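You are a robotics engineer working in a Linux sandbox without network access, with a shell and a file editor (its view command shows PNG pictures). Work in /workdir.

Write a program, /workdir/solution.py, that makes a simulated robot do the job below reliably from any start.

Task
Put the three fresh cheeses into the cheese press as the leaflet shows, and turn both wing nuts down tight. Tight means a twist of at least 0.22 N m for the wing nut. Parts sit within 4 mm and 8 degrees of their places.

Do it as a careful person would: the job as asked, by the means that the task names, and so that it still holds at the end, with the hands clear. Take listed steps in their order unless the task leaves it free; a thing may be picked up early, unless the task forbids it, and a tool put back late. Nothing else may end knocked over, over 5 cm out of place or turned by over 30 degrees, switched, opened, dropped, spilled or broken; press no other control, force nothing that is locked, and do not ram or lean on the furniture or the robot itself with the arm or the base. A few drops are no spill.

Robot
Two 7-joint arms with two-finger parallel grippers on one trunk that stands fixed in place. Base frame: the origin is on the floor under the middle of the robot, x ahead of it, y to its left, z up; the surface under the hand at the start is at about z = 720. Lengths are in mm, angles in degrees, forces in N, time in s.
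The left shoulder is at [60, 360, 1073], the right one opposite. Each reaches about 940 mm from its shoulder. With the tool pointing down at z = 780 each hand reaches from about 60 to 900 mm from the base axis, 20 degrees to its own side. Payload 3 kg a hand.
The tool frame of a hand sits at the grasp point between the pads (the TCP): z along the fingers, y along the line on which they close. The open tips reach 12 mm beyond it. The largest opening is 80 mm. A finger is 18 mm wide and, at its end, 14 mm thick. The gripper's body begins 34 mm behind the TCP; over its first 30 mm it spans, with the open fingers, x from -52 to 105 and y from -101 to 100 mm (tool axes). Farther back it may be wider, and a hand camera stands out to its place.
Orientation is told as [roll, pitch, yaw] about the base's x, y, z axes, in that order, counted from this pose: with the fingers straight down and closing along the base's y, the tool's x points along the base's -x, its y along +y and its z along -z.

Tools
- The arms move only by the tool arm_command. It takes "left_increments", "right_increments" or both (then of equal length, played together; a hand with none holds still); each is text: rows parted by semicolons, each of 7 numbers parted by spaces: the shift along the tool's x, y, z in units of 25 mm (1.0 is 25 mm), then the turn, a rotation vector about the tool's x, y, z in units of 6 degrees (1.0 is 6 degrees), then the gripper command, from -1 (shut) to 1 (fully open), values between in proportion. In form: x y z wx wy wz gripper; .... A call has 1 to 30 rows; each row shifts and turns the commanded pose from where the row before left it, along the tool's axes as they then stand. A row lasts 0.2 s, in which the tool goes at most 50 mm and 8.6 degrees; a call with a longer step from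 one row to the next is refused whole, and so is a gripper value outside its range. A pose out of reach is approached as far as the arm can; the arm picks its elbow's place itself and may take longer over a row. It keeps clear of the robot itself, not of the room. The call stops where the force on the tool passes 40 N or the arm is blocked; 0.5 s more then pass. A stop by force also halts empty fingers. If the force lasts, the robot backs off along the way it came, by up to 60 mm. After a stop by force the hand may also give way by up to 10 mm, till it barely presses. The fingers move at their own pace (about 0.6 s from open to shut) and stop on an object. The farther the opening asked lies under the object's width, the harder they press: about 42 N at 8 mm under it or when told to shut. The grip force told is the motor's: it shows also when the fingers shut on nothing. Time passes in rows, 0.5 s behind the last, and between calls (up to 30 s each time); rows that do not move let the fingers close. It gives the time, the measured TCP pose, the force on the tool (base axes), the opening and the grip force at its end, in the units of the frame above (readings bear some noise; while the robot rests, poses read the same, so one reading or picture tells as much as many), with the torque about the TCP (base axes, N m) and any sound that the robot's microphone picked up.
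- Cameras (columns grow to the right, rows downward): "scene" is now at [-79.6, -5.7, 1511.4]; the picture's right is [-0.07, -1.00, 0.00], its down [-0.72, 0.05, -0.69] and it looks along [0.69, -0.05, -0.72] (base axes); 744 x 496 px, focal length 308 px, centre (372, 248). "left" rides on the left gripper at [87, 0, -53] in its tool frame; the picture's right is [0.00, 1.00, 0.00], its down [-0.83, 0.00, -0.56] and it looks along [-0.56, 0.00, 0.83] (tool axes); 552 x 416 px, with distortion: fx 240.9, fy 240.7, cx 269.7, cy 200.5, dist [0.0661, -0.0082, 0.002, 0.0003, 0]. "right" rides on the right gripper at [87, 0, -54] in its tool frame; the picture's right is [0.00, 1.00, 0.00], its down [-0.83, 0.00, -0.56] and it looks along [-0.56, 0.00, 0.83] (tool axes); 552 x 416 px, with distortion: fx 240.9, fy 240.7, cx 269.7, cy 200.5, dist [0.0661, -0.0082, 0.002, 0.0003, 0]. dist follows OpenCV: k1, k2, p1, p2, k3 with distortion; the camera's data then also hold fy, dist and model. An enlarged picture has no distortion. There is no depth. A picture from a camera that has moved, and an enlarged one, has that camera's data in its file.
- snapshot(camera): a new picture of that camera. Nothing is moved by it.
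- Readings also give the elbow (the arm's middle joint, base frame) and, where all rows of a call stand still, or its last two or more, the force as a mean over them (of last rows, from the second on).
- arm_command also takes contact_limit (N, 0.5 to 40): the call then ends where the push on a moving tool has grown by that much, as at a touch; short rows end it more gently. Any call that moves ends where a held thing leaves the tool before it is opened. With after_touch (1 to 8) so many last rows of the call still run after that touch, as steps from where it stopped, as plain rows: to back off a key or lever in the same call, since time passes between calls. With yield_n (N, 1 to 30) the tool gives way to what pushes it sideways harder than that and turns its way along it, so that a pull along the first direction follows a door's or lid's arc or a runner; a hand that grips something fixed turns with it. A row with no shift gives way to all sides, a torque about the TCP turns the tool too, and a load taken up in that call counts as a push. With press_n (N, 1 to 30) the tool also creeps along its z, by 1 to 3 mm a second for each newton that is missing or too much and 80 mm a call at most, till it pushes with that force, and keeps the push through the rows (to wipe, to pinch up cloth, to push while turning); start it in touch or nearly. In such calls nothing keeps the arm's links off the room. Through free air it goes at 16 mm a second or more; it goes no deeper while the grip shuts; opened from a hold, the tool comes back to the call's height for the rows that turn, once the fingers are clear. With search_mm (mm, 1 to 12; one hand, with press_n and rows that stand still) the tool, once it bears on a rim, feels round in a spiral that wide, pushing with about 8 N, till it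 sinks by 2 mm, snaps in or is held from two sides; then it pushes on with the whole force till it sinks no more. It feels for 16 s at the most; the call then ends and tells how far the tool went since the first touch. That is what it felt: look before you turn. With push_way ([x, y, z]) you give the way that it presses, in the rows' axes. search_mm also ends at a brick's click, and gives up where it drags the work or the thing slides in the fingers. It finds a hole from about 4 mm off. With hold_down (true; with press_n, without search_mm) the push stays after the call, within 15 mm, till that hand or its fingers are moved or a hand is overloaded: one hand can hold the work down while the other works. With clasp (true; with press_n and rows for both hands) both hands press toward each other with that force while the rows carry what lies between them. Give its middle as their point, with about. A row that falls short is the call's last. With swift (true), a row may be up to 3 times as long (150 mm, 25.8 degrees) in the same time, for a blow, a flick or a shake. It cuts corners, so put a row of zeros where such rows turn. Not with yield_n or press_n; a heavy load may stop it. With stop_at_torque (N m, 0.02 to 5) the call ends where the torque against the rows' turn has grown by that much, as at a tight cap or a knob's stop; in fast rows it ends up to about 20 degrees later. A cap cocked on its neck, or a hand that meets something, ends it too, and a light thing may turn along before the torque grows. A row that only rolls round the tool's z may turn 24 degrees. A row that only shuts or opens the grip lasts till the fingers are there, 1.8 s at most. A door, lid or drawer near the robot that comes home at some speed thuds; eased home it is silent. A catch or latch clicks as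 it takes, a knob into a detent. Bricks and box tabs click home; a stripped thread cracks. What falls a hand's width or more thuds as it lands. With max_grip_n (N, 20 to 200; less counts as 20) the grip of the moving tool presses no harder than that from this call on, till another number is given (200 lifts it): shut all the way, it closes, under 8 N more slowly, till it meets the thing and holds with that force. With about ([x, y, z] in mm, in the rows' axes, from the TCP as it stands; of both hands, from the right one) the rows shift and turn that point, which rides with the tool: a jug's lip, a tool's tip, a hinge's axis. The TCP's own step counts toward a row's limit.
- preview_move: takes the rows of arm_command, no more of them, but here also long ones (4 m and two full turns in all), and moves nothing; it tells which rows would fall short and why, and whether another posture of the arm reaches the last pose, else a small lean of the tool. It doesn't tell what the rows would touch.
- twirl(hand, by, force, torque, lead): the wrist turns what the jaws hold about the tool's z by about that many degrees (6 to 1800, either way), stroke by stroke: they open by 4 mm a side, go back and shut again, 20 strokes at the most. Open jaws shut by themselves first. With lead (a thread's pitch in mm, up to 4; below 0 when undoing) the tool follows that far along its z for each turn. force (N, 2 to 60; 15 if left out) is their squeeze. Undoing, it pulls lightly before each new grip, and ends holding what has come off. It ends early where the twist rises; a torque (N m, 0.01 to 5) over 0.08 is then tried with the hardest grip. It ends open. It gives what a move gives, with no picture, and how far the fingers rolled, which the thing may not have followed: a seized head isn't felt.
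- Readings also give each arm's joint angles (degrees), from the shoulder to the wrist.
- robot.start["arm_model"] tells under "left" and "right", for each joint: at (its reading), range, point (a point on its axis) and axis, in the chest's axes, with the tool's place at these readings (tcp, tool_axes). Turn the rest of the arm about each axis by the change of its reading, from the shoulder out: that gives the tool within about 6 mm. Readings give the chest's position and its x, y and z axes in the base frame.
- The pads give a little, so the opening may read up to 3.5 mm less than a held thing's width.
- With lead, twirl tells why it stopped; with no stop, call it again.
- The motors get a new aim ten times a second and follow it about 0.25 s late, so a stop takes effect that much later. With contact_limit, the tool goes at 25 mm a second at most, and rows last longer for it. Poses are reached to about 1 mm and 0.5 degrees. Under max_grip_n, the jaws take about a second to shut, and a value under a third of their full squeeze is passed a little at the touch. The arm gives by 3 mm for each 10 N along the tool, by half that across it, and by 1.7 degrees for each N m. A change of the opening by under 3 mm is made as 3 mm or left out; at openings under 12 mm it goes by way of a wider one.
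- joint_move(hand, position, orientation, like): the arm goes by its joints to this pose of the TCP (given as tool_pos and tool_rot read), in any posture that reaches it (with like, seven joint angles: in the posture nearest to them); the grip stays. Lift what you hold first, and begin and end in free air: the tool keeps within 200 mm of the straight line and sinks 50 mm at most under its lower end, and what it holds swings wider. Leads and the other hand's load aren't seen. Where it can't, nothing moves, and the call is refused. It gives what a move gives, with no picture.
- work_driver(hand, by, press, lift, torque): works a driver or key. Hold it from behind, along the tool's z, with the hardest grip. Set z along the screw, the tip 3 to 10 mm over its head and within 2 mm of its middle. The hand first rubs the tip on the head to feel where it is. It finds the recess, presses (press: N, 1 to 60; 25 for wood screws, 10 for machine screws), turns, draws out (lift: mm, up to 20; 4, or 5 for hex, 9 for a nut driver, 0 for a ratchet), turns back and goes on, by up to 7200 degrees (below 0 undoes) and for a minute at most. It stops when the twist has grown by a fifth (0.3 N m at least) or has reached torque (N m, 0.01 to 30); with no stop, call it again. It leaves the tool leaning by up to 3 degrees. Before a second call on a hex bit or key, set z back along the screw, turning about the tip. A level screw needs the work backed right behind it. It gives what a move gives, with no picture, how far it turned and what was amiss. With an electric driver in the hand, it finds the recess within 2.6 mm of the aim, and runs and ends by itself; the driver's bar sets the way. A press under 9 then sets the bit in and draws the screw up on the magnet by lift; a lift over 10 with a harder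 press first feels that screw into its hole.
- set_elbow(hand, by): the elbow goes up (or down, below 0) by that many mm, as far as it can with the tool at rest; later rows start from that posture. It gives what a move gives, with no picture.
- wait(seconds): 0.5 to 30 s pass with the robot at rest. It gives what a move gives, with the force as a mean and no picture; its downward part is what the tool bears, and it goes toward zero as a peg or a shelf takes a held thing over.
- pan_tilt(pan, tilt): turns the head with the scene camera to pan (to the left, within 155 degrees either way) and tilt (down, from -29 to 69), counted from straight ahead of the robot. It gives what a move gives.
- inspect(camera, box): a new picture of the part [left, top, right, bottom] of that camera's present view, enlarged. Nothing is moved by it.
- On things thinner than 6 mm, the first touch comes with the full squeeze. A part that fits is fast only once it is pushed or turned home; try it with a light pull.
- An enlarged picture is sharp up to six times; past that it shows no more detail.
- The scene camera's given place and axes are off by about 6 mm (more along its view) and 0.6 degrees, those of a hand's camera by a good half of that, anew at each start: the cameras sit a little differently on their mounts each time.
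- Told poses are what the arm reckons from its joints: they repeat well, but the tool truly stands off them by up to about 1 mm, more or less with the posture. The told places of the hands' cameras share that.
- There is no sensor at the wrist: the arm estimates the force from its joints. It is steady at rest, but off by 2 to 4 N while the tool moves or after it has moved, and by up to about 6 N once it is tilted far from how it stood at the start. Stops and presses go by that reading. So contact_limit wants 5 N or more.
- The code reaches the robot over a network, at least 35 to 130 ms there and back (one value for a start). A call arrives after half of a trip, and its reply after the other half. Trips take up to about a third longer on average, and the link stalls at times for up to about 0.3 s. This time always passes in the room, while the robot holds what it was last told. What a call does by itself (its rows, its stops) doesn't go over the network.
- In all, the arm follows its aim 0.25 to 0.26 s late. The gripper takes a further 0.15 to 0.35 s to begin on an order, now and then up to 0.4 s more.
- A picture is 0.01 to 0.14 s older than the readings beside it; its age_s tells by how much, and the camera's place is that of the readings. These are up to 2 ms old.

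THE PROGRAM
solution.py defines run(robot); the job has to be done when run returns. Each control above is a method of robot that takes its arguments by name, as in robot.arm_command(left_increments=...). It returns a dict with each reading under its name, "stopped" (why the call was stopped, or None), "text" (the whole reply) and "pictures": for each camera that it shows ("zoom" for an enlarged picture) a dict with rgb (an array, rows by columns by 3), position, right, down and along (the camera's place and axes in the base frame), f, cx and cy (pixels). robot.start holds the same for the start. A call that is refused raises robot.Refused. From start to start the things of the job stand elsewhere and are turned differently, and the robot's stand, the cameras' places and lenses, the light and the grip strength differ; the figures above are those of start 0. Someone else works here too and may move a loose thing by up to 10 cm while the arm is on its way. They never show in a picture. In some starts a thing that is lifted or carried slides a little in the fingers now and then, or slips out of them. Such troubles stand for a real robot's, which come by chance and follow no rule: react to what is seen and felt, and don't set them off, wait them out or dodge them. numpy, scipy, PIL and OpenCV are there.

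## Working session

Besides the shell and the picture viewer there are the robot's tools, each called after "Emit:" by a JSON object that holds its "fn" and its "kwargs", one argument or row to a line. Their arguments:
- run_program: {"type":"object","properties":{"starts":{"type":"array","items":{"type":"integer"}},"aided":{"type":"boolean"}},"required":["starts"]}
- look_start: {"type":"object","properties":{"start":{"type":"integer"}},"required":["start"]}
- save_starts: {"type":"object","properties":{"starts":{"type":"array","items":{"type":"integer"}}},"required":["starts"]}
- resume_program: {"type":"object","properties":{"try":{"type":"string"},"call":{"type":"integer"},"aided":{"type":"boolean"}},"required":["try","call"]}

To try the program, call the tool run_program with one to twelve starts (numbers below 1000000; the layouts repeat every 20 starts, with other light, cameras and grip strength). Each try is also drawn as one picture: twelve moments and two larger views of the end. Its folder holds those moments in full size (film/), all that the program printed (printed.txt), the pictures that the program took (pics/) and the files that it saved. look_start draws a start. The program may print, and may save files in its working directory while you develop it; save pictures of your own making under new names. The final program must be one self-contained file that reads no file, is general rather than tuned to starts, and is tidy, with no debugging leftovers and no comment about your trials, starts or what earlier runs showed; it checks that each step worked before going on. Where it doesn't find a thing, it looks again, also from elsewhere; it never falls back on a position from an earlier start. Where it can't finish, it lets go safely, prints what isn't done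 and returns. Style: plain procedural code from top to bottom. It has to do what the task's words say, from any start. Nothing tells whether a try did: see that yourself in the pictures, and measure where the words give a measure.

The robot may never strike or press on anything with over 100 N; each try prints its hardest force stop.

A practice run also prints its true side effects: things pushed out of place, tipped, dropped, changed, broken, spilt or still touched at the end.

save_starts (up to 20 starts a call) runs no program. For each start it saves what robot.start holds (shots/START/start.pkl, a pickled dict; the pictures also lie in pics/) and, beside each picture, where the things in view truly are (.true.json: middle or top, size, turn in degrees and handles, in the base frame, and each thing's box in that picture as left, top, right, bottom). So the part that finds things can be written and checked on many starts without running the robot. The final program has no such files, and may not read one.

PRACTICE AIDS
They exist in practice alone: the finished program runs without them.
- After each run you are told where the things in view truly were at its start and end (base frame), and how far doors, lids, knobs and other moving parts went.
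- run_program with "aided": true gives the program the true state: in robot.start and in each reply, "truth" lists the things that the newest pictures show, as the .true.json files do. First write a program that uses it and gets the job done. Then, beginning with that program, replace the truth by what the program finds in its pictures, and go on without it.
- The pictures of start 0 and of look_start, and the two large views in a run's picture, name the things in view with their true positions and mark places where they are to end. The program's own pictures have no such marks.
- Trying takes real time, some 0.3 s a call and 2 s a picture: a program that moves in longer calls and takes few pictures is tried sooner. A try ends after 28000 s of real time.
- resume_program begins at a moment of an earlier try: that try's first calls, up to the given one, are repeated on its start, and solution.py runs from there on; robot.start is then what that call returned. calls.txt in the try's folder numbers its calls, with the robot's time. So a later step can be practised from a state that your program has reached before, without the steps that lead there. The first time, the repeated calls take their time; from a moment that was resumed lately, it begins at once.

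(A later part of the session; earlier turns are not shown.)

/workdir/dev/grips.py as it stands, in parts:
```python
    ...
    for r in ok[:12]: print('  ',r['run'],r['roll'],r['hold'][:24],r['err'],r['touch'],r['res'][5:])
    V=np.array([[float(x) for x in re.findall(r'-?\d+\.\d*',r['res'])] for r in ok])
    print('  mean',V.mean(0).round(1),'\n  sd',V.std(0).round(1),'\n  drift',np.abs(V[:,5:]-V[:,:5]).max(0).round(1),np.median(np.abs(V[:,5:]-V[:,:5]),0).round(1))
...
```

```bash
cd /workdir; sed -i 's/^    V=np.array/    if not ok: continue\n    V=np.array/' dev/grips.py; python3 dev/grips.py 043; cat src/p6_handle.py
```

```text
== skew 0 59 ok 0 nohold 59 touch 0
== skew 0.25 49 ok 0 nohold 49 touch 0
== skew 0.5 48 ok 0 nohold 48 touch 0
Counter({19: 71, 18: 57, 17: 13, 20: 10, 16: 3, 23: 1, 21: 1})


# ---------------------------------------------------------------- choosing a grip
# A hold is the tool's pose in the frame of a part. A place is a seat on a base thing.

OPEN_BY, LET_GO_BY, STAND_OFF = 15, 10, 70
ACROSS = turn(-90 * Z) @ DOWN
HUB = turn(-22.5 * Z) @ shift(15 * Z) @ DOWN


def make_place(base, offset, entry=0.0, floor=0.0, spin_step=15):
    """Above the seat, the part first meets the base at entry, and the fingers have to stay over floor."""
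    return SimpleNamespace(base=base, offset=offset, entry=entry, floor=floor, spin_step=spin_step)


def seat(place):
    return place.base.pose @ place.offset


def cheapest_first(options):
    return sorted((option for option in options if np.isfinite(option[0])), key=lambda option: option[0])


def pad_holds(drawback, frame, contacts, width, offsets):
    """Slides the pads about and keeps the holds in which they cover the points of contact."""
    found = []
    for x, z in offsets:
        hold = frame @ shift((-x, 0, -z))
        along, _, deep = apply(inv(hold), contacts).T
        margin = np.min([9 - abs(along), deep + 6, 12 - deep, (18 - abs(along) - deep) / 1.4])
        if margin > 1:
            found.append((drawback + 3 * np.exp(-margin / 2), hold, width))
    return found


def both_ways(*angles):
    return sorted({side * angle for angle in angles for side in (1, -1)})


def nut_holds(nut):
    """Holds across the hub from its foot, across the wings' tips, on the hub's faces, and on one wing."""
    found = [(2.0, turn(tilt * Y) @ shift(4 * Z) @ DOWN, 18) for tilt in both_ways(160, 180)]
    up = nut.pose[2, :3]
    roll = np.clip(wrap(heading(up) - 90, 180), -24, 24) * (40 < lean(nut.pose) < 140)
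    for skew, tilt in product({round(roll), round(roll / 2)}, both_ways(0, 20, 35, 45, 55, 67, 90, 115, 135, 160, 180)):
        corner = np.array([21, np.clip(skew / 4, -WING_HALF, WING_HALF), 0])
        frame = shift(14 * Z) @ turn(skew * Z) @ turn(tilt * X) @ ACROSS
        found += pad_holds(abs(skew) / 40, frame, [14 * Z + corner, 14 * Z - corner], 40,
                           product((0, 2.5, -2.5, 5, -5), np.arange(1, 11, 1.25)))
    for face, roll, skew in product((90, -90), both_ways(0, 10, 15, 20, 25), both_ways(0, 4, 8, 12, 16)):
        frame = shift(5.5 * Z) @ turn(roll * Z) @ turn((face + skew) * X) @ DOWN
        found += [(0.7 + abs(roll) / 25 + abs(skew) / 12, frame @ shift(-max(14.6, 13.9 + abs(roll) / 9) * Z), 11)]
    for end, tilt in product((1, -1), (-20, 0, 20, 40, 60, 90, 120)):
        frame = shift((16 * end, 0, 16 - max(tilt, 0) / 25)) @ turn(end * tilt * Y) @ DOWN
        found += [(1.0, frame @ shift((-3 * end * (tilt > 100), 0, -8)), 2 * WING_HALF)]
    return [option for option in found if up @ option[1][:3, 2] < -0.45]


def holds(thing, final):
    """The ways to hold a part, as (drawback, hold, width): those that bring it to its seat, or all."""
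    if thing.kind == "nut":
        return [(0, HUB, 17)] if final else nut_holds(thing)
    if thing.kind == "beam":
        ways = [(47, 0)] if final else product(both_ways(0, 47, 100, 120, 135), both_ways(0, 6, 12, 18))
        return [(abs(slant) / 10 + abs(y) / 120, shift((0, y, 9)) @ turn(slant * Y) @ shift(5.5 * Z) @ ACROSS,
                 32 + abs(slant) // 6) for y, slant in ways]
    width, heights = {"mould": (60, (52, 40)), "cheese": (51, (37, 27)), "follower": (24, (35, 28))}[thing.kind]
    ways = [(height, tilt, width) for height in heights for tilt in (0, 12, 25, 40, 55)]
    if not final:
        ways += [(heights[1], tilt, width) for tilt in (70, 90)]
        ways += [(15 if thing.kind == "mould" else 5, tilt, 2 * GIRTH[thing.kind]) for tilt in (115, 135, 160)]
    return [(tilt / 80 + 0.8 * (height < heights[0]), shift(height * Z) @ turn(tip * Y) @ DOWN, width)
            for height, tilt, width in ways for tip in both_ways(tilt)]


def release_pose(place, hold, width):
    """Where the tool lets go of a part: as near to its seat as the fingers get."""
    pose = seat(place) @ hold
    lowest = apply(pose, hand_skin(round(width + LET_GO_BY))[0])[:, 2].min() - seat(place)[2, 3]
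    return shift(max(0, place.floor - lowest) * Z) @ pose


def put_cost(hand, place, hold, width, ignore):
    """The cost of the pose in which a part is let go; it is higher where something blocks the camera's sight."""
    pose = release_pose(place, hold, width)
    cost = pose_cost(hand, pose, width + LET_GO_BY, ignore) + abs(wrap(lean(place.offset), 90)) / 25
    if np.isfinite(cost) and place.base.kind != "board":
        sight = apply(pose, np.linspace(0.4, 0.9, 9)[:, None] * world.mount[hand][:3, 3])
        cost += 1.5 * np.exp(-max(0, gaps_around(sight, ignore).min()) / 8)
    return cost


def ways_to_put(hand, hold, width, places, ignore=()):
    """(cost, place, hold) for each way to bring a part with this hold to one of the places."""
    spun = [(place, turn(spin * Z) @ hold) for place in places for spin in range(0, 360, place.spin_step)]
    return cheapest_first((put_cost(hand, place, hold, width, ignore), place, hold) for place, hold in spun)


def ways_to_pick(hand, thing, hold, width):
    if thing.kind == "nut":
        spun = [hold, hold @ turn(180 * Z)]
    else:
        spun = [turn(spin * Z) @ hold for spin in range(0, 360, 180 if thing.kind == "beam" else 15)]
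    return cheapest_first((pose_cost(hand, thing.pose @ hold, width + OPEN_BY, [thing]), hold) for hold in spun)


def clear_approach(hand, thing, hold, width):
    """Whether the fingers have room on their way to a part, and to close on it."""
    pose = thing.pose @ hold
    return (gaps_around(apply(pose, hand_skin(round(width))[0]), [thing]).min() > -1
            and all(np.isfinite(pose_cost(hand, pose @ shift(-back * Z), width + OPEN_BY, [thing]))
                    for back in np.linspace(15, STAND_OFF, 4)))


def choose(things, places):
    """The easiest (hand, thing, hold, width) with which one of the things gets to one of the places, or None."""
    starts, options = [], []
    for thing in things if places else ():
        for (drawback, hold, width), hand in product(holds(thing, places[0].base.kind != "board"), HANDS):
            starts += [(drawback + cost, hand, thing, spun, width)
                       for cost, spun in ways_to_pick(hand, thing, hold, width)[:3]]
    for cost, hand, thing, hold, width in cheapest_first(starts)[:300]:
        if len(options) < 16 and clear_approach(hand, thing, hold, width):
            options = cheapest_first(options + [
                (cost + more, release_pose(place, last, width), hand, thing, hold, width)
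                for more, place, last in ways_to_put(hand, hold, width, places, [thing])[:1]])
    for _, release, hand, thing, hold, width in options:
        pose = thing.pose @ hold
        park(OTHER[hand])
        if in_reach(hand, [shift(120 * Z) @ pose, pose, shift(120 * Z) @ release, release]):
            return hand, thing, hold, width
    return None


# ---------------------------------------------------------------- picking and putting

def squeeze_gently(hand, width):
    """Holds a cheese with a few newtons, so that it keeps no dent."""
    asked = width - 1.4
    for attempt in range(3):
        if attempt:
            set_jaws(hand, width + 4)
        set_jaws(hand, asked)
        squeeze = command("wait", seconds=0.8)[hand + "_finger_force"]
        if squeeze > 2.8:
            break
        asked -= (4 - squeeze) / 4.5


def grip(hand, thing, width):
    if thing.kind == "cheese":
        squeeze_gently(hand, width)
    else:
        set_jaws(hand, 0, 35)
        command("wait", seconds=0.8)
    if abs(opening(hand) - width) > 6 or not squeezing(hand):
        set_jaws(hand, width + OPEN_BY)
        move(hand, tool(hand) @ shift(-STAND_OFF * Z), 12)
        lose(thing, f"the fingers have missed the {thing.kind}")
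    grasp = inv(tool(hand)) @ thing.pose
    if abs(grasp[1, 2]) < 0.1:
        grasp = turn_about(apply(grasp, HEIGHT[thing.kind] / 2 * Z),
                           turn_between(grasp[:3, 2], unit(grasp[:3, 2] * (1, 0, 1)))) @ grasp
        grasp[1, 3] = 0
    thing.hand, thing.grasp = hand, grasp


def fit_load(hand, views):
    """Measures how the held part sits in the fingers."""
    load, frame, fits = load_of(hand), tool(hand), []
    loose = load.kind == "nut" and abs(load.grasp[1, 1]) < 0.8
    spread = (2, 1, 2, 6, 6, 6) if loose else (2, 0.3, 2, 0.5, 4, 0.5)
    for sag, swing in product((0, 5, -5, 10, 16, 22), (0, 10, -10)):
        start = shift(-sag * Z) @ frame @ turn(swing * Y) @ load.grasp
        fits.append(refine(load.kind, start, views, spread, [load], axes=frame))
        if fits[0][1] > 0.6:
            break
    pose, score = max(fits, key=lambda fit: fit[1] - norm((fit[0] - load.pose)[:3, 3]) / 100)
    if score > 0.45:
        load.pose, load.grasp = pose, inv(frame) @ pose
    return score


def look_at_load(hand):
    load = load_of(hand)
    if load.kind == "beam":
        views = [picture_of(hand, apply(tool(hand), (x, 0, -4)), radius) for x, radius in ((80, 16), (30, 200))]
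    else:
        views = [picture_of(hand, middle(load.kind, load.pose) - 10 * Z, RADIUS[load.kind] + 15)]
    return views[0], fit_load(hand, views)


def still_fits(hand, thing, hold):
    """Looks at a part from where the hand stands; returns whether the hold is still good for it."""
    expected = thing.pose @ hold
    examine(thing, [picture_of(hand, middle(thing.kind, thing.pose), RADIUS[thing.kind] + 20)])
    change = inv(expected) @ thing.pose @ hold
    return (norm(change[:3, 3]) < 10 and norm(turn_of(change)) < 8
            and np.isfinite(pose_cost(hand, thing.pose @ hold, opening(hand), [thing], -0.7)))


def pick(things, places):
    """Lifts the thing that is easiest to bring to one of the places; returns the hand, or None if none is."""
    for _ in range(4):
        choice = choose(things, places)
        if choice is None:
            return None
        hand, thing, hold, width = choice
        set_jaws(hand, width + OPEN_BY)
        travel(hand, thing.pose @ hold @ shift(-STAND_OFF * Z))
        if still_fits(hand, thing, hold):
            move(hand, thing.pose @ hold @ shift(-26 * Z), 15)
            if still_fits(hand, thing, hold):
                break
            move(hand, tool(hand) @ shift((26 - STAND_OFF) * Z), 15)
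    else:
        raise Trouble(f"the {thing.kind} is seen differently at each look")
    pose = thing.pose @ hold
    settle(hand, pose @ shift(-25 * Z))
    if move(hand, pose, 2.5, contact_limit=6):
        if norm((tool(hand) - pose)[:3, 3]) > 3.5:
            move(hand, pose @ shift(-STAND_OFF * Z), 15)
            lose(thing, f"the fingers meet something on their way to the {thing.kind}")
        move(hand, shift(0.6 * Z) @ tool(hand))
    grip(hand, thing, width)
    move(hand, shift(25 * Z) @ tool(hand), 8)
    check_load(hand)
    look_at_load(hand)
    return hand


def fit_base(base, view):
    """Corrects the place of the bed or a mould by a close picture."""
    starts = [base.pose, slide(base.kind, [base.pose], view, 8)[0][1]]
    pose, score = best(refine(base.kind, start, [view], level(2, 0.05), [base]) for start in starts)
    if score < 0.2:
        raise Trouble(f"the {base.kind} is not where it was")
    if score > 0.6 or score > 0.45 and norm((pose - base.pose)[:3, 3]) < 2.5:
        base.pose = pose
    return score


def fit_rods(views, spread):
    """Corrects the place of the bed by close pictures of its rods; returns whether they show them well."""
    bed = the("bed")
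    starts = [bed.pose] + [shift(2.5 * bearing(way)) @ bed.pose for way in range(0, 360, 60)]
    fits = [refine("rods", start, views, spread, [bed]) for start in starts]
    pose, score = fits[0] if fits[0][1] > 0.55 else best(fits)
    if score > 0.5:
        move_bed(shift((bed.pose - pose)[2, 3] * Z) @ pose)
    return score > 0.5


def line_up(hand, place, hold):
    """Holds the part just over its place; returns the pose in which to let go of it."""
    load = load_of(hand)
    spin = hold @ load.grasp

    def poses():
        held = spin @ inv(load.grasp)
        return shift((place.entry + 9) * Z) @ seat(place) @ held, release_pose(place, held, opening(hand))

    if place.base.kind == "bed" and load.kind == "beam":
        travel(hand, shift(place.base.pose[:3, :3] @ (-40, 0, -26)) @ poses()[0])
        views = [picture_of(hand, apply(place.base.pose, (0, y, ROD_TOP - 8)), 14) for y in RODS]
        if not fit_rods(views, (2, 2, 1, 0.001, 0.001, 0.5)):
            raise Trouble("the rods are not where they were")
        move(hand, shift(28 * Z) @ tool(hand), 10)
    if place.base.kind == "bed" and load.kind == "nut":
        travel(hand, shift(14 * Z) @ poses()[0])
        if not fit_rods([picture_of(hand, apply(seat(place), place.entry * Z), 25)], level(2, 0.001)):
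            raise Trouble("the rod is not where it was")
    travel(hand, poses()[0])
    for _ in range(3):
        view, score = look_at_load(hand)
        if place.base.kind == "board":
            return poses()[1]
        if score < 0.35:
            raise Trouble(f"the {load.kind} has shifted in the fingers")
        if load.kind in ("beam", "nut"):
            fit_rods([view], level(1, 0.001))
        else:
            fit_base(place.base, view)
        hover, release = poses()
        change = inv(tool(hand)) @ hover
        settle(hand, hover)
        if norm(change[:3, 3]) < 2 and norm(turn_of(change)) < 2:
            break
    return release


def let_go(hand):
    load_of(hand).hand = None
    set_jaws(hand, min(80, opening(hand) + LET_GO_BY))
    command("wait", seconds=0.5)
    move(hand, shift(60 * Z) @ tool(hand), 12)


def way_to(hand, places):
    """The easiest (place, hold) that the arm reaches with what it holds, or None."""
    for _, place, hold in ways_to_put(hand, inv(load_of(hand).grasp), opening(hand), places)[:12]:
        hover = shift((place.entry + 9) * Z) @ seat(place) @ hold
        if in_reach(hand, route(hand, hover) + [release_pose(place, hold, opening(hand))]):
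            return place, hold
    return None


def put(hand, places):
    """Lowers the held part onto the easiest of the places and lets go; returns whether it has."""
    load = load_of(hand)
    for _ in range(3):
        way = way_to(hand, places)
        if way is None:
            break
        release = line_up(hand, *way)
        hover, expected = tool(hand), release @ load.grasp
        move(hand, release, 2.5, contact_limit=7)
        check_load(hand)
        if way[0].base.kind != "board":
            look_at_load(hand)
        if way[0].base.kind == "board" or load.pose[2, 3] - expected[2, 3] < 3.5:
            let_go(hand)
            load.pose = respin(load.kind, seat(way[0]), load.pose)
            return True
        move(hand, hover, 5)
    return False


def free_spots(thing):
    """The best few free spots, in the board's frame: roomy ones that both hands reach."""
    board, spots = the("board"), []
    rows = (-160,) if thing.kind == "beam" else (-150, -70, 0, 70) if thing.kind == "nut" else (-70, -35, 0, 35, 70)
    for x, y in product(rows, range(-380, 381, 20)):
        offset = shift((x, y, 0 if x < -140 else 12 if x < 20 and y < -130 else 10))
        pose = board.pose @ offset
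        points = apply(pose, (fixed_edges("beam") if thing.kind == "beam" else ring(30, 0))[:, :3] * (1, 1, 0) + 6 * Z)
        room = gaps_around(points + 12 * Z, [thing, board])[1:].min(initial=40)
        if gaps_around(points, [thing]).min() > 3 and room > 12 and norm((pose - thing.pose)[:2, 3]) > 15:
            far = max(norm(pose[:2, 3] - SHOULDER[hand][:2]) for hand in HANDS)
            spots.append((far / 5 - min(room, 40), offset))
    return [offset for _, offset in cheapest_first(spots)[:12:4]]


def standing_places(thing):
    """Free places for a part to stand; it may be set down a little tipped, and then drops onto its foot."""
    board, spots = the("board"), free_spots(thing)
    if thing.kind == "beam":
        return [make_place(board, spot, floor=2, spin_step=180) for spot in spots]
    return [make_place(board, spot @ shift(GIRTH[thing.kind] * np.sin(np.radians(tip)) * Z) @ turn(tip * Y), floor=2 - tip / 3)
            for spot, tip in product(spots, (0, 12, 24))]


def lying_places(thing, tips=(90, 120)):
    """Free places for a part to lie, tipped over toward the robot."""
    places, kind = [], thing.kind
    for spot, yaw, tip in product(free_spots(thing)[:2], (-120, -90, -60), tips if kind in PARTS else ()):
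        tipped = turn(yaw * Z) @ turn(tip * X) @ shift(-HEIGHT[kind] / 3 * Z)
        lying = shift((-1 - apply(tipped, fixed_edges(kind)[:, :3])[:, 2].min()) * Z) @ tipped
        places.append(make_place(the("board"), spot @ lying, 0, 2 - lying[2, 3], 180 if kind == "nut" else 15))
    return places


def places_aside(thing):
    """The places to set a part down in, from the best way for it to rest to the worst."""
    yield standing_places(thing)
    yield lying_places(thing)
    yield lying_places(thing, (180,))
```

```bash
cd /workdir; cat src/p1_geometry.py src/p2_shapes.py src/p7_steps.py src/p9_main.py
```

```text
"""Fills the cheese press as its leaflet shows and turns both wing nuts down tight.

Poses are 4 x 4 matrices in the base frame; lengths are in mm and angles in degrees.
Every thing is found by fitting the edges of its shape to the cameras' pictures.
"""
from functools import lru_cache, partial
from itertools import product
from types import SimpleNamespace

import cv2
import numpy as np
from numpy.linalg import inv, norm
from scipy.spatial.transform import Rotation

X, Y, Z = np.eye(3)
DOWN = np.diag([-1.0, 1.0, -1.0, 1.0])
HANDS = ("left", "right")
SIDE = {"left": 1, "right": -1}
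OTHER = {"left": "right", "right": "left"}

world = SimpleNamespace()


class Trouble(Exception):
    """A step did not work out."""


# ---------------------------------------------------------------- poses

def unit(vector):
    return vector / np.maximum(norm(vector, axis=-1, keepdims=True), 1e-9)


def shift(offset):
    pose = np.eye(4)
    pose[:3, 3] = offset
    return pose


def turn(vector):
    """The rotation about a vector by as many degrees as it is long."""
    pose = np.eye(4)
    pose[:3, :3] = cv2.Rodrigues(np.radians(vector))[0]
    return pose


def turn_about(point, vector):
    return shift(point) @ turn(vector) @ shift(-point)


def turn_of(pose):
    return Rotation.from_matrix(pose[:3, :3]).as_rotvec(degrees=True)


def turn_between(start, end):
    """The shortest rotation vector that takes one direction to another."""
    (a, b, c), (x, y, z) = start, end
    axis = np.array([b * z - c * y, c * x - a * z, a * y - b * x])
    sine = np.sqrt(axis @ axis)
    return axis * (np.degrees(np.arctan2(sine, start @ end)) / max(sine, 1e-9))


def apply(pose, points):
    return np.asarray(points, float) @ pose[:3, :3].T + pose[:3, 3]


def heading(vector):
    return np.degrees(np.arctan2(vector[1], vector[0]))


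def bearing(degrees):
    return turn(degrees * Z)[:3, 0]


def wrap(degrees, period=360):
    return (degrees + period / 2) % period - period / 2


def lean(pose):
    """How far the pose's z axis is off the upright."""
    return np.degrees(np.arctan2(np.hypot(pose[0, 2], pose[1, 2]), pose[2, 2]))


# ---------------------------------------------------------------- shapes
# A shape's origin is the middle of its foot. Its edges are rows of a point and a direction,
# as seen from an eye; its gap tells how far points lie outside it.

RECESSES = (-78.0, 0.0, 78.0)
RODS = (-128.0, 128.0)
RECESS_FLOOR, BED_TOP, BEAM_SEAT, NUT_SEAT, ROD_TOP = 26.0, 32.0, 112.0, 130.0, 144.0
MOULD_FLOOR = 4.0
SEAT = {"mould": RECESS_FLOOR, "cheese": 30.0, "follower": 70.0}
HEIGHT = {"mould": 62.0, "cheese": 40.0, "follower": 42.0, "beam": 18.0, "nut": 22.0,
          "bed": BED_TOP, "rods": ROD_TOP, "board": 10.0, "leaflet": 265.0}
RADIUS = {"mould": 43.0, "cheese": 33.0, "follower": 34.0, "beam": 150.0, "nut": 24.0,
          "bed": 185.0, "board": 440.0, "leaflet": 270.0}
GIRTH = {"mould": 30.0, "cheese": 25.5, "follower": 26.0, "nut": 9.5}
WING = np.array([(8.6, 2.7), (17, 5), (21, 14), (19, 22), (12.2, 22), (7.2, 11)])
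WING_HALF = 1.8
BOARD_BOXES = np.array([[-112, -425, -20, 112, 425, 10], [-100, -415, 0, -10, -161, 12],
                        [-100, -90, 0, -44, -80, 22], [-100, 80, 0, -44, 90, 22],
                        [52, -283, 0, 58, -277, 20], [52, -373, 0, 58, -367, 20]], float).reshape(-1, 2, 3)
FINGER_EDGES = np.array([
    [8.95, 9.45, 9.5, 9.16, 9.45, -5.55], [8.74, 14.51, 8.88, 9.15, 14.43, -6.0],
    [8.71, 8.03, -6.19, -9.17, 8.05, -6.17], [9.44, 7.86, -6.24, 10.22, 17.63, -22.44],
    [-8.92, 7.95, -6.03, -9.52, 16.2, -21.02], [9.19, 15.61, -6.04, 10.58, 24.0, -20.81],
    [8.54, 2.01, 9.62, 8.68, 12.5, 9.78], [8.74, 1.0, -5.55, 8.73, 7.0, -5.57],
    [-9.01, 2.01, -5.49, -9.07, 7.0, -5.6]]).reshape(-1, 2, 3)
FINGER_BOXES = np.array([[-6, 0, 9, 6, 14, 12], [-9, 0, -6, 9, 14, 9], [-10, 4, -14, 10, 20, -6],
                         [-11, 10, -34, 11, 27, -14]], float).reshape(-1, 2, 3)
BODY_BOXES = np.array([[-19, -101, -110, 19, 101, -34], [-52, -17, -81, -19, 17, -44],
                       [75, -15, -83, 109, 15, -50], [19, -8, -100, 80, 8, -68],
                       [-42, -42, -260, 42, 42, -110]], float).reshape(-1, 2, 3)
FOREARM_BOXES = np.array([[-48, 0, -50, 53, 130, 50], [-160, 0, -50, -48, 103, 50]], float).reshape(-1, 2, 3)


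def ring(radius, z, y=0.0, spacing=3.5):
    angle = np.linspace(0, 2 * np.pi, max(12, int(2 * np.pi * radius / spacing)), endpoint=False)
    cos, sin, zero = np.cos(angle), np.sin(angle), 0 * angle
    return np.c_[radius * cos, y + radius * sin, z + zero, -sin, cos, zero]


def line(start, end, spacing=3.5):
    start, along = np.array(start, float), np.subtract(end, start)
    count = max(2, int(norm(along) / spacing))
    share = (np.arange(count)[:, None] + 0.8) / (count + 0.6)
    return np.c_[start + share * along, np.tile(unit(along), (count, 1))]


def flanks(eye, radius, low, high, y=0.0, spacing=3.5):
    """The two outlines of an upright cylinder."""
    sight = eye[:2] - (0, y)
    half = np.arccos(min(1.0, radius / max(norm(sight), 1e-6)))
    feet = [(radius * np.cos(a), y + radius * np.sin(a))
            for a in np.arctan2(sight[1], sight[0]) + np.array([half, -half])]
    return np.vstack([line((*foot, low), (*foot, high), spacing) for foot in feet])


def outline(corners, spacing):
    return np.vstack([line(a, b, spacing) for a, b in zip(corners, np.roll(corners, -1, axis=0))])


def block_edges(half_x, half_y, height, long_spacing, short_spacing):
    corners = np.array([(1, 1, 0), (-1, 1, 0), (-1, -1, 0), (1, -1, 0)]) * (half_x, half_y, 0)
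    edges = [line(corners[i - 1] + z * Z, corners[i] + z * Z, short_spacing if i % 2 else long_spacing)
             for i in range(4) for z in (0, height)]
    return np.vstack(edges + [line(corner, corner + height * Z) for corner in corners])


@lru_cache(maxsize=None)
def fixed_edges(kind):
    if kind == "mould":
        edges = [ring(30, 62), ring(26.6, 62), ring(26.6, MOULD_FLOOR), ring(30, 3)]
    elif kind == "cheese":
        edges = [ring(22.5, 40), ring(25.5, 36), ring(25.5, 4), ring(22.5, 0)]
    elif kind == "follower":
        edges = [ring(26, 10), ring(26, 3), ring(12, 10), ring(12, 41, spacing=2), ring(11, 42)]
    elif kind == "beam":
        edges = [block_edges(16, 148, 18, 10, 2.5)] + [ring(4.9, z, y, 1.1) for y in RODS for z in (0, 18)]
    elif kind == "rods":
        edges = [ring(radius, z, y, 0.8) for y in RODS for radius, z in ((2.9, ROD_TOP), (4, ROD_TOP - 1.3))]
    elif kind == "bed":
        edges = [block_edges(48, 148, BED_TOP, 4, 4)] + [ring(31, BED_TOP, y) for y in RECESSES]
    elif kind == "nut":
        edges = [ring(radius, z, spacing=2) for radius in (9, 4.3) for z in (0, 11)]
        edges += [outline([(side * x, face * WING_HALF, z) for x, z in WING], 2)
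                  for side in (1, -1) for face in (1, -1)]
    elif kind == "board":
        edges = [outline([(112, 425, 10), (-112, 425, 10), (-112, -425, 10), (112, -425, 10)], 8)]
    else:
        foot, up = np.array([-96.0, 0, 0]), np.array([138.0, 0, 265]) / 300
        edges = [line(foot + h * up - 200 * Y, foot + h * up + 200 * Y, 10) for h in (0, 10, 141, 273, 300)]
        edges += [line(foot + y * Y, foot + y * Y + 273 * up, 10) for y in (-210, -100, 0, 100, 210)]
    return np.vstack(edges)


def shape_edges(kind, eye):
    edges = [fixed_edges(kind)]
    if kind == "mould":
        edges += [flanks(eye, 30, 3, 62)]
    elif kind == "cheese":
        edges += [flanks(eye, 25.5, 4, 36)]
    elif kind == "follower":
        edges += [flanks(eye, 12, 10, 41, spacing=2.5), flanks(eye, 26, 3, 10)]
    elif kind == "nut":
        edges += [flanks(eye, 9, 0, 11, spacing=1.5)]
    elif kind == "bed":
        edges += [flanks(eye, 4, BED_TOP + 10, ROD_TOP - 2, y) for y in RODS]
    elif kind == "rods":
        edges += [flanks(eye, 4, ROD_TOP - 40, ROD_TOP - 1.3, y, 2) for y in RODS]
    return np.vstack(edges)


def box_gap(points, low, high):
    x, y, z = (np.maximum(low[i] - points[..., i], points[..., i] - high[i]) for i in range(3))
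    outside = np.sqrt(np.maximum(x, 0) ** 2 + np.maximum(y, 0) ** 2 + np.maximum(z, 0) ** 2)
    return outside + np.minimum(np.maximum(np.maximum(x, y), z), 0)


def round_gap(points, heights, radii, y=0.0):
    z = points[..., 2]
    out = np.hypot(points[..., 0], points[..., 1] - y) - np.interp(z, heights, radii)
    up = np.maximum(heights[0] - z, z - heights[-1])
    return np.hypot(np.maximum(out, 0), np.maximum(up, 0)) + np.minimum(np.maximum(out, up), 0)


def shape_gap(kind, points):
    if kind == "mould":
        return np.maximum(round_gap(points, (0, 3, 62), (28, 30, 30)),
                          -round_gap(points, (MOULD_FLOOR, 99), (26.6, 26.6)))
    if kind == "cheese":
        return round_gap(points, (0, 4, 36, 40), (22.5, 25.5, 25.5, 22.5))
    if kind == "follower":
        return np.minimum(round_gap(points, (0, 3, 10), (24, 26, 26)),
                          round_gap(points, (5, 41, 42), (12, 12, 11)))
    if kind == "board":
        return np.min([box_gap(points, *box) for box in BOARD_BOXES], axis=0)
    half = np.abs(points * (1, 1, 0)) + points * Z
    if kind == "beam":
        return np.maximum(box_gap(half, (-16, -148, 0), (16, 148, 18)),
                          -round_gap(half, (-9, 27), (4.9, 4.9), RODS[1]))
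    if kind == "bed":
        gap = box_gap(half, (-48, -148, 0), (48, 148, BED_TOP))
        for y in RECESSES[1:]:
            gap = np.maximum(gap, -round_gap(half, (RECESS_FLOOR, 60), (31, 31), y))
        return np.minimum(gap, shape_gap("rods", points))
    if kind == "rods":
        return round_gap(half, (0, ROD_TOP - 1.3, ROD_TOP), (4, 4, 2.9), RODS[1])
    if kind == "nut":
        sides = unit(np.roll(WING, -1, axis=0) - WING) @ [[0, -1], [1, 0]]
        wing = (half[..., ::2] @ sides.T - (sides * WING).sum(1)).max(-1)
        hub = np.maximum(round_gap(half, (0, 11), (9, 9)), -round_gap(half, (-9, 20), (4.3, 4.3)))
        return np.minimum(hub, np.maximum(wing, half[..., 1] - WING_HALF))
    face = (points - (-96, 0, 0)) @ unit(np.array([-265.0, 0, 138]))
    return np.maximum(face, box_gap(points, (-96, -210, 0), (96, 210, 265)))


@lru_cache(maxsize=None)
def inner_points(kind):
    """Points spread through the inside of a shape."""
    edges = fixed_edges(kind)[:, :3]
    points = np.random.default_rng(0).uniform(edges.min(0), edges.max(0), (8000, 3))
    if kind == "nut":
        points[::2, 1] /= 9
    return points[shape_gap(kind, points) < -0.7][:150]


def finger_boxes(width):
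    boxes = FINGER_BOXES + (0, width / 2, 0)
    return np.concatenate([boxes, np.sort(boxes * (1, -1, 1), axis=1)])


def finger_edges(width):
    return np.vstack([line(*(ends + width / 2 * Y) * (1, side, 1), 1.5)
                      for ends in FINGER_EDGES for side in (1, -1)])


def box_skin(boxes, spacing):
    """Points that cover the faces of boxes."""
    skins = []
    for low, high in boxes:
        ticks = [np.linspace(a, b, int(np.ceil((b - a) / spacing)) + 1) for a, b in zip(low, high)]
        grid = np.stack(np.meshgrid(*ticks), axis=-1).reshape(-1, 3)
        skins.append(grid[(np.isclose(grid, low) | np.isclose(grid, high)).any(1)])
    return np.vstack(skins)


@lru_cache(maxsize=None)
def hand_skin(width):
    """Points on the fingers, and points on the rest of the hand."""
    fingers = finger_boxes(width)
    tips = fingers[:, 0, 2] >= -6
    return (np.vstack([box_skin(fingers[tips], 4), box_skin(fingers[~tips], 9)]),
            np.vstack([box_skin(BODY_BOXES[:-1], 10), box_skin(BODY_BOXES[-1:], 25)]))


FOREARM_SKIN = box_skin(FOREARM_BOXES, 20)


def make_thing(kind, pose):
    return SimpleNamespace(kind=kind, pose=pose, placed=False, hand=None, grasp=None)


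def middle(kind, pose):
    return apply(pose, HEIGHT[kind] / 2 * Z)


def gap_to(thing, points):
    return shape_gap(thing.kind, apply(inv(thing.pose), points))


def things_of(kind, placed=None):
    return [thing for thing in world.things if thing.kind == kind and placed in (None, thing.placed)]


def the(kind):
    return things_of(kind)[0]


def lose(thing, why):
    """Forgets where a thing is, so that it is looked for anew."""
    world.things = [other for other in world.things if other is not thing]
    world.lost_at = middle(thing.kind, thing.pose)
    raise Trouble(why)




# ---------------------------------------------------------------- the steps of the leaflet

def beyond_reach(bed):
    """By how much the farther rod stands too far for a hand that points straight down."""
    rods = [apply(bed, y * Y) for y in RODS]
    return max(norm((rod - SHOULDER[nearer_hand(rod)])[:2]) for rod in rods) - 785


def clear_beam_away():
    """Lays the beam in front of the board, while there is still room for the hand between it and the press."""
    beam = the("beam")
    if gap_to(the("bed"), beam.pose[:3, 3]) < 105:
        hand = pick([beam], standing_places(beam))
        if hand:
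            set_aside(hand)


def draw_bed_near():
    """Slides the empty bed a little on its board, if a rod is out of reach."""
    bed = the("bed")
    if beyond_reach(bed.pose) < 3:
        return
    rim = np.vstack([outline([(48, 148, z), (-48, 148, z), (-48, -148, z), (48, -148, z)], 5) for z in (8, 20, 32)])
    options = []
    for x, y, yaw in product(range(0, -41, -5), range(-30, 31, 10), range(-10, 11, 2)):
        goal = shift((x, y, 0)) @ bed.pose @ turn(yaw * Z)
        way = norm((goal - world.bed_start)[:2, 3])
        if way < 42 and gaps_around(apply(goal, rim[:, :3]), [bed]).min() > 5:
            options.append((max(beyond_reach(goal), -10) + way / 6 + abs(yaw) / 3, goal))
    grips = cheapest_first((pose_cost(hand, bed.pose @ hold, 30), hand, hold) for hand in HANDS
                           for hold in (shift((-39.5, 0, BED_TOP + 8)) @ turn(yaw * Z) @ DOWN for yaw in (90, -90)))
    if not options or not grips:
        raise Trouble("the bed cannot be drawn within reach")
    goal, (_, hand, hold) = cheapest_first(options)[0][1], grips[0]
    park(OTHER[hand])
    set_jaws(hand, 30)
    travel(hand, shift(30 * Z) @ bed.pose @ hold)
    fit_base(bed, picture_of(hand, apply(bed.pose, BED_TOP * Z), 70))
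    move(hand, bed.pose @ hold, 4, contact_limit=8)
    set_jaws(hand, 0)
    move(hand, goal @ inv(bed.pose) @ tool(hand), 2.5)
    set_jaws(hand, 28)
    move(hand, shift(60 * Z) @ tool(hand), 12)
    bed.pose = goal
    find_bed_again()


def place_for(kind, y):
    """The seat of a part, at the recess or the rod that lies y along the bed."""
    bed = the("bed")
    if kind == "mould":
        return make_place(bed, shift((0, y, RECESS_FLOOR)), BED_TOP - RECESS_FLOOR)
    if kind == "beam":
        return make_place(bed, shift(BEAM_SEAT * Z), ROD_TOP - BEAM_SEAT, -20, 180)
    if kind == "nut":
        return make_place(bed, shift((0, y, NUT_SEAT)), ROD_TOP - NUT_SEAT)
    mould = min(things_of("mould", True), key=lambda mould: norm(mould.pose[:3, 3] - apply(bed.pose, y * Y)))
    height = SEAT[kind] - SEAT["mould"]
    return make_place(mould, shift(height * Z), HEIGHT["mould"] - height, HEIGHT["mould"] - height + 2.5)


def set_aside(hand):
    if not any(put(hand, places) for places in places_aside(load_of(hand))):
        raise Trouble(f"the {hand} hand finds no place for what it holds")


def fetch(kind, place):
    """Lifts a loose part with a hold that brings it to its place; one that has dropped on the press comes first.

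    A part that lies awkwardly is first stood on a free spot, or at least laid there, and gripped anew.
    """
    parts = [part for part in things_of(kind, False) if over_bed(part.pose[:3, 3])] or things_of(kind, False)
    plain = [part for part in parts if part.kind != "nut" and lean(part.pose) < 25]
    hand = pick(plain, [place])
    if hand:
        return hand
    part = min(parts, key=lambda part: lean(part.pose))
    for _ in range(6):
        if part.kind != "beam":
            study(part)
        hand = pick([part], [place])
        if hand:
            return hand
        hand = next(filter(None, (pick([part], places) for places in places_aside(part))), None)
        if hand is None:
            break
        set_aside(hand)
    raise Trouble(f"no {part.kind} can be brought to its place")


def on_seat(kind, pose, seated):
    x, y, z = (pose - seated)[:3, 3]
    return np.hypot(x, y) < 6 and abs(z) < 3.5 and lean(pose) < {"mould": 4, "beam": 3}.get(kind, 9)


def sits_right(hand, part):
    """Whether the pictures show a part on its seat; if not, it is taken to be where they show it."""
    kind, seated, centre = part.kind, part.pose, middle(part.kind, part.pose)
    views = [picture_of(hand, centre, RADIUS[kind] + 20)]
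    for side in (40, -40, None):
        raised = [shift(up * Z) @ seated for up in ((0,) if len(views) == 1 else range(0, 61, 6))]
        pose, score = best(refine(kind, start, views, (2, 2, 2, 4, 4, 4), [part]) for start in raised)
        if score > 0.4 and on_seat(kind, pose, seated):
            return True
        if side:
            way = Z + 0.5 * bearing(heading(SHOULDER[hand] - centre) + side)
            views.append(look(hand, centre, RADIUS[kind] + 30, 130 + RADIUS[kind], way))
    if score < 0.4:
        lose(part, f"the {kind} is not seen on its seat")
    part.pose = pose
    return False


def put_in(kind, y=0):
    """Brings a mould, a cheese, a follower or the beam to its seat, unless one has dropped into it."""
    place = place_for(kind, y)
    for part, recess in product(things_of(kind, False), RECESSES):
        part.placed |= on_seat(kind, part.pose, seat(place_for(kind, recess)))
    if any(norm((part.pose - seat(place))[:3, 3]) < 10 for part in things_of(kind, True)):
        return
    hand = fetch(kind, place)
    part = load_of(hand)
    if not put(hand, [place]):
        raise Trouble(f"the {kind} does not go down to its seat")
    part.placed = sits_right(hand, part)
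    if not part.placed:
        raise Trouble(f"the {kind} does not sit right")


# ---------------------------------------------------------------- the job

def get_ready():
    for hand in HANDS:
        park(hand)
    for hand in HANDS:
        calibrate(hand)
    find_press()
    world.bed_start = the("bed").pose


def find_parts():
    survey()
    if missing():
        raise Trouble(f"a {missing()[0]} is not in sight")


def recover(setbacks):
    """Empties the hands and looks for whatever has gone astray; after several setbacks, also for the press."""
    for hand in HANDS:
        if load_of(hand):
            check_load(hand)
            set_aside(hand)
    for hand in HANDS:
        park(hand)
        set_jaws(hand, 80)
    if things_of("leaflet"):
        if setbacks % 3 == 0:
            find_bed_again()
        if not things_of("beam"):
            find_beam(world.lost_at)
        for kind in missing():
            find_again(kind, world.lost_at)
        if missing():
            raise Trouble(f"a {missing()[0]} is not in sight")


def withdraw(hand):
    """Sets down what the hand still holds, and takes the hand clear of the press."""
    try:
        if load_of(hand):
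            move(hand, shift((world.table + 10 - tool(hand)[2, 3]) * Z) @ tool(hand), 5, contact_limit=6)
            let_go(hand)
        park(hand)
    except Trouble as trouble:
        print(trouble)


def run(robot):
    begin(robot)
    steps = [("find the press", get_ready), ("find the parts", find_parts),
             ("clear the beam away", clear_beam_away), ("draw the bed near", draw_bed_near)]
    steps += [(f"put the {where} {kind} in", partial(put_in, kind, y)) for kind in ("mould", "cheese", "follower")
              for where, y in (("right", RECESSES[0]), ("left", RECESSES[2]), ("middle", RECESSES[1]))]
    steps += [("put the beam on", partial(put_in, "beam"))]
    steps += [(f"start the {where} nut", partial(start_nut, y)) for where, y in zip(("right", "left"), RODS)]
    steps += [("tighten the nuts", tighten)]
    setbacks = 0
    while steps and setbacks < 10:
        try:
            if setbacks:
                recover(setbacks)
            steps[0][1]()
            steps, setbacks = steps[1:], 0
        except Trouble as trouble:
            print(f"{steps[0][0]}: {trouble}")
            setbacks += 1
    for hand in HANDS:
        withdraw(hand)
    print("Not done: " + ", ".join(name for name, _ in steps) if steps else "The press is filled and both nuts are tight.")
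```

```bash
cd /workdir; cat dev/u7.py; cat dev/lib.py; cat src/dbg.py src/e_m.py; ls runs | tail -20; ls runs/043*| head -30
```

```text
exec(open('/workdir/dev/lib.py').read())
from multiprocessing import Pool
import time
offline()
F=pickle.load(open('fixed.pkl','rb')); C=pickle.load(open('cands.pkl','rb'))
def flat(p,z): return shift((*p[:2,3],z))@turn(heading(p[:3,0])*Z)
def setup(r):
    world.things=[make_thing(k,flat(p,z)) for k,p,z in zip(('bed','beam','board','leaflet'),F[r],(730,742,720,720))]
    world.middle=the('board').pose; bed=the('bed').pose
    the('beam').pose=bed@shift(112*Z); the('beam').placed=True
    for k in SEAT:
        for y in RECESSES:
            t=make_thing(k,bed@shift((0,y,SEAT[k]))); t.placed=True; world.things.append(t)
    world.things+=[make_thing(c['kind'],c['q']) for c in C if c['r']==r and c['k']<PARTS[c['kind']] and c['kind']=='nut']
def rest(nut):
    pts=fixed_edges('nut')[:,:3]
    for i in range(3): nut.pose=shift(-gaps_around(apply(nut.pose,pts),things_of('nut')).min()*Z)@nut.pose
def desc(c):
    if not c: return '-'
    h,t,hold,w=c; p=t.pose@hold
    g=gaps_around(apply(p,hand_skin(round(w+OPEN_BY))[0]),[t]).min()
    own=gap_to(t,apply(p,hand_skin(round(w+OPEN_BY))[0])).min()
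    return '%s w%.0f sw%2.0f g%.1f o%.1f'%(h[0],w,180-lean(p),g,own)
def plan(nut):
    o=''; place=place_for('nut',-128); t0=time.process_time()
    for i in range(5):
        c=choose([nut],[place])
        if c: return o+' FINAL %s %.0fs'%(desc(c),time.process_time()-t0)
        c=next(filter(None,(choose([nut],pl) for pl in places_aside(nut))),None)
        if not c: return o+' STUCK %.0fs'%(time.process_time()-t0)
        w=next(filter(None,(ways_to_put(c[0],c[2],c[3],pl,[nut]) for pl in places_aside(nut))))[0]
        tip=lean(w[1].offset); o+=' | %s >%.0f'%(desc(c),tip)
        s=seat(w[1]); spin=heading((inv(s)@release_pose(w[1],w[2],c[3])@inv(c[2]))[:3,0])
        nut.pose=(s if tip>45 else flat(s,s[2,3]))@turn(spin*Z); rest(nut)
    return o+' LOOP'
def job(r):
    setup(r); out=[]
    board=the('board')
    for nut in things_of('nut'):
        rest(nut); up=nut.pose[2,:3]
        o='%s b%s tilt %3.0f roll %3.0f yawz %4.0f'%(r[-3:],apply(inv(board.pose),middle('nut',nut.pose)).round(),lean(nut.pose),wrap(heading(up)-90,180),heading(nut.pose[:3,2]))
        out.append(o+plan(nut)); 
        world.things=[t for t in world.things if t is not nut]
    return '\n'.join(out)
if __name__=='__main__':
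    with Pool(2) as p:
        for o in p.imap(job,list(F)): print(o,flush=True)
import glob,pickle,sys
for _f in sorted(glob.glob('/workdir/src/p[0-9]*.py')): exec(compile(open(_f).read(),_f,'exec'))
np.set_printoptions(precision=2,suppress=True,linewidth=200)
world.things=[]; world.table=720.; world.middle=shift((770,0,720))
def rundir(r):
    return sorted(glob.glob(f'/workdir/runs/{r}*'))[0]
def load(r): return pickle.load(open(rundir(r)+'/log.pkl','rb'))
def rgb(p): return cv2.imdecode(p['png'],1)
def toview(p):
    v=make_view(dict(p,rgb=rgb(p)),p['pose']); v.hands=p['hands']; return v
def gain(im): return np.clip(im*(240/np.percentile(im,99.5)),0,255).astype(np.uint8)
def draw(im,v,kind,pose,col=(255,0,255),ignore=()):
    e=facing_edges(kind,pose,v)
    for q in project(v,apply(pose,e[:,:3])):
        if np.abs(q).max()<2000: cv2.circle(im,tuple(int(z) for z in np.round(q*16)),18,col,-1,cv2.LINE_AA,4)
def mont(ims,cols,out='/workdir/a.png',size=(400,300),labels=None):
    o=[cv2.resize(im,size,interpolation=cv2.INTER_AREA) for im in ims]
    for im,l in zip(o,labels or []): cv2.putText(im,str(l),(4,16),0,.5,(255,255,0),1,cv2.LINE_AA)
    while len(o)%cols: o.append(np.zeros_like(o[0]))
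    cv2.imwrite(out,np.vstack([np.hstack(o[i:i+cols]) for i in range(0,len(o),cols)])[:,:,::-1])
def fmt(T): return '%s ax %s yaw %.1f' % (T[:3, 3].round(1), T[:3, 2].round(3), heading(T[:3, 0]))
def state(r,tag):
    d=pickle.load(open(rundir(r)+'/'+tag+'.pkl','rb')); vars(world).update(d)
def fake(L,i):
    "readings as at picture i"
    r={'t':L[i]['t']}
    for h,(fr,w) in zip(HANDS,L[i]['hands']):
        T=inv(fr); r[h+'_tool_pos']=T[:3,3]; r[h+'_tool_rot']=Rotation.from_matrix((T@DOWN)[:3,:3]).as_euler('xyz',degrees=True); r[h+'_gripper_width']=w
    world.reading=r
def att(h,p):
    s,y,r=attitude(h,p); return 'sw %.0f,%.0f roll %.0f'%(s[0],s[1],r)
def first(r,pre):
    fs=sorted(glob.glob(rundir(r)+'/'+pre+'*.pkl'),key=lambda f:int(f[:-4].split('_')[-1])); return fs
def lstate(r,pre,i=0):
    f=first(r,pre)[i]; d=pickle.load(open(f,'rb')); vars(world).update(d)
def offline():
    global in_reach,park
    in_reach=lambda h,g:True
    park=lambda h:None
world.mount={h:shift((87,0,-53)) for h in HANDS}


# ================= development aids
import pickle, time, os
np.set_printoptions(precision=2, suppress=True, linewidth=200)
LOG = []
_T0 = time.process_time()
np.set_printoptions(legacy='1.25')
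def note(*a):
    with open('notes.txt', 'a') as f:
        f.write('%6.1f ' % getattr(world, 'reading', {}).get('t', 0) + ' '.join(str(x) for x in a) + '\n')
def fmt(T):
    return '%s ax %s yaw %.1f' % (T[:3, 3].round(1), T[:3, 2].round(3), heading(T[:3, 0]))
def show(h, tag=''):
    r = world.reading
    note(tag, h, r[h+'_tool_pos'], r[h+'_tool_rot'], 'F', r[h+'_wrist_force'], 'M', r[h+'_moment'], 'w', r[h+'_gripper_width'], r[h+'_finger_force'], 'q', np.round(r[h+'_joint angles']))
_command = command
NCALL = [0]
def command(name, **a):
    q0={h:world.reading.get(h+'_joint angles') for h in HANDS}; t0=world.reading.get('t',0)
    r = _command(name, **a)
    NCALL[0] += 1
    if r.get('stopped'): note('  STOP', name, r['stopped'][:110])
    if name=='joint_move': note('  joint_move',a['hand'],np.round(q0[a['hand']]),'->',np.round(r[a['hand']+'_joint angles']),r[a['hand']+'_tool_pos'],'%.1fs'%(r['t']-t0))
    if name=='arm_command':
        for h in HANDS:
            q=r[h+'_joint angles']
            if h+'_increments' in a and (abs(q[0])>90 or abs(q[2])>70): note('  POSTURE',h,np.round(q),r[h+'_tool_pos'])
        if 'out of reach' in r['text']: note('  SHORT',[l for l in r['text'].split('\n') if 'out of reach' in l][0][:200])
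    if 'truth' in r and r.get('pictures'): world.truth = r['truth']
    return r
_make_view = make_view
def make_view(picture, pose):
    v = _make_view(picture, pose); v.raw = {k: picture[k] for k in ('f', 'cx', 'cy')}; return v
_picture_of = picture_of
def picture_of(camera, point, radius):
    v = _picture_of(camera, point, radius)
    v.index = len(LOG)
    LOG.append(dict(v.raw, png=cv2.imencode('.png', v.rgb)[1], pose=v.pose, hands=v.hands, camera=camera, point=np.array(point), radius=radius,
                    truth=getattr(world, 'truth', None), t=world.reading['t'], things=[(t.kind, t.pose.copy(), t.placed, t.hand) for t in world.things], mount=world.mount[camera]))
    return v
def dump():
    pickle.dump(LOG, open('log.pkl', 'wb'))
    note('cpu', round(time.process_time() - _T0), 'calls', NCALL[0], 'pics', len(LOG))
def true_of(name):
    return [t for t in getattr(world, 'truth', []) if name in t['name']]
NAME={'bed':'bed','beam':'beam','board':'draining','leaflet':'leaflet','mould':'mould','cheese':'fresh','follower':'follower','nut':'nut'}
def terr(kind,pose):
    c=middle(kind,pose); ts=true_of(NAME[kind])
    if not ts: return ''
    t=min(ts,key=lambda t:norm(c[:2]-t['centre'][:2])); return 'ERR %s tilt %.1f/%s'%((c-t['centre']).round(1),lean(pose),t.get('tilt'))
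def traced(name, fn):
    f=globals()[name]
    def g(*a,**k):
        pre=fn[0](*a,**k) if isinstance(fn,tuple) else None
        r=f(*a,**k)
        note(name, fn[1](pre,r,*a,**k) if isinstance(fn,tuple) else fn(r,*a,**k))
        return r
    globals()[name]=g
def dd(a,b):
    c=inv(a)@b; return '%s %s'%((b-a)[:3,3].round(1),turn_of(b@inv(a)).round(1))
traced('examine',(lambda t,v:t.pose.copy(),lambda p,r,t,v:'%s #%d %.2f d %s %s'%(t.kind,v[0].index,r,dd(p,t.pose),terr(t.kind,t.pose))))
traced('fit_load',(lambda h,v:load_of(h).pose.copy(),lambda p,r,h,v:'#%d %.2f d %s %s'%(v[0].index,r,dd(p,load_of(h).pose),terr(load_of(h).kind,load_of(h).pose))))
traced('fit_base',(lambda t,v:t.pose.copy(),lambda p,r,t,v:'%s %.2f d %s %s'%(t.kind,r,dd(p,t.pose),terr(t.kind,t.pose))))
traced('choose',lambda r,t,p:'%s->%s none cpu %.0f'%(t and t[0].kind,p and (p[0].base.kind,round(lean(p[0].offset))),time.process_time()-_T0) if r is None else '->%s %s %s at %s lean %.0f hold %s %.0f w %s %s cpu %.0f'%((p[0].base.kind,round(lean(p[0].offset))),r[0],r[1].kind,r[1].pose[:3,3].round(),lean(r[1].pose),r[2][:3,3].round(),180-lean(r[2]),r[3],att(r[0],r[1].pose@r[2]),time.process_time()-_T0))
traced('grip',lambda r,h,t,w:'%.1f %.1f'%(opening(h),world.reading[h+'_finger_force']))
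traced('line_up',lambda r,h,p,o:att(h,r))
traced('sits_right',lambda r,h,t:'%s %s'%(r,terr(t.kind,t.pose)))
def save(tag):
    pickle.dump(dict(ncall=NCALL[0],**{k:v for k,v in vars(world).items() if k not in('robot','reading')}),open(tag+'.pkl','wb')); note('SAVE',tag,'call',NCALL[0])
def restore(robot,path):
    d=pickle.load(open(path,'rb')); NCALL[0]=d.pop('ncall'); vars(world).update(d); world.robot=robot; world.reading=robot.start
    for l in world.lens.values():
        if 'size' not in l: l['size']=np.array(l['rgb'].shape[1::-1]); l['rgb']=None
    if 'left_tool_pos' not in robot.start: command('wait',seconds=.5)
def att(h,p):
    s,y,r=attitude(h,p); return 'sw %.0f,%.0f roll %.0f'%(s[0],s[1],r)
traced('fit_rods',(lambda v,s:the('bed').pose.copy(),lambda p,r,v,s:'%.2f d %s'%(r,dd(p,the('bed').pose))))
traced('catch_thread',lambda r,h,p:'%s h %.1f'%(r,over_seat(load_of(h))))
def brief(h):
    r=world.reading; return '%s F %s w %s'%(r[h+'_tool_pos'],r[h+'_wrist_force'],r[h+'_gripper_width'])
traced('stroke',lambda r,h,n,m,s,**k:'%s %.0f %s h %.1f %s'%(h,r[0],r[1],over_seat(n),brief(h)))
traced('see_on_rod',(lambda h,n:n.pose.copy(),lambda p,r,h,n:'%.2f d %s h %.1f %s'%(r,dd(p,n.pose),over_seat(n),terr('nut',n.pose))))
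traced('find_bed_again',(lambda:the('bed').pose.copy(),lambda p,r:'d %s %s beyond %.0f'%(dd(p,the('bed').pose),terr('bed',the('bed').pose),beyond_reach(the('bed').pose))))
traced('find_press',lambda r:'%s beam %s beyond %.0f'%(terr('bed',the('bed').pose),terr('beam',the('beam').pose),beyond_reach(the('bed').pose)))
traced('survey',lambda r:'missing %s'%missing())
traced('find_again',lambda r,k,p:'%s missing %s'%(k,missing()))
traced('find_on_press',lambda r,k,p:'%s %.2f %s'%(k,r,[terr(k,t.pose) for t in things_of(k)[-1:]]))
traced('find_beam',lambda r,p:'%.2f %s'%(r,terr('beam',the('beam').pose)))
_follow=follow
def follow(hand,path,**k):
    n=len(path); a=tool(hand)[:3,3]; r=_follow(hand,path,**k)
    if r and 'left the tool' in r: note('  SLIP',hand,load_of(hand) and load_of(hand).kind,'rows',n,'from',a.round(),'at',tool(hand)[:3,3].round(),'to',path[-1][:3,3].round(),'F',world.reading[hand+'_finger_force'],world.reading['text'][-150:].replace('\n',' ') if 'thud' in world.reading['text'] else '')
    e=world.reading[hand+'_elbow']
    if e[2]<950: note('  LOW ELBOW',hand,e,tool(hand)[:3,3].round())
    return r
_print=print
def print(*a): note('PRINT',*a); _print(*a)
def staged(name):
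    f=globals()[name]
    def g(*a):
        tag='%s_%s_%d'%(name,'_'.join(str(x) for x in a),NCALL[0]); save(tag); note('real %.0f'%(time.time()-_W0))
        return f(*a)
    globals()[name]=g
_W0=time.time()
for _n in ('put_in','start_nut','tighten','recover','draw_bed_near','clear_beam_away'): staged(_n)
_run=run
def run(robot):
    try: _run(robot)
    finally: dump(); note('real %.0f'%(time.time()-_W0))
039_start66
039_start67
039_start68
039_start69
039_start71
040_start60
041_start60
042_start60
043_start60
043_start61
043_start62
043_start63
043_start64
043_start65
043_start66
043_start67
043_start68
043_start69
043_start70
043_start71
runs/043_start60:
calls.txt
film
film.png
log.pkl
notes.txt
parts.pkl
pics
printed.txt
solution.py

runs/043_start61:
calls.txt
film
film.png
log.pkl
notes.txt
parts.pkl
pics
printed.txt
solution.py

runs/043_start62:
calls.txt
film
film.png
log.pkl
notes.txt
parts.pkl
pics
```

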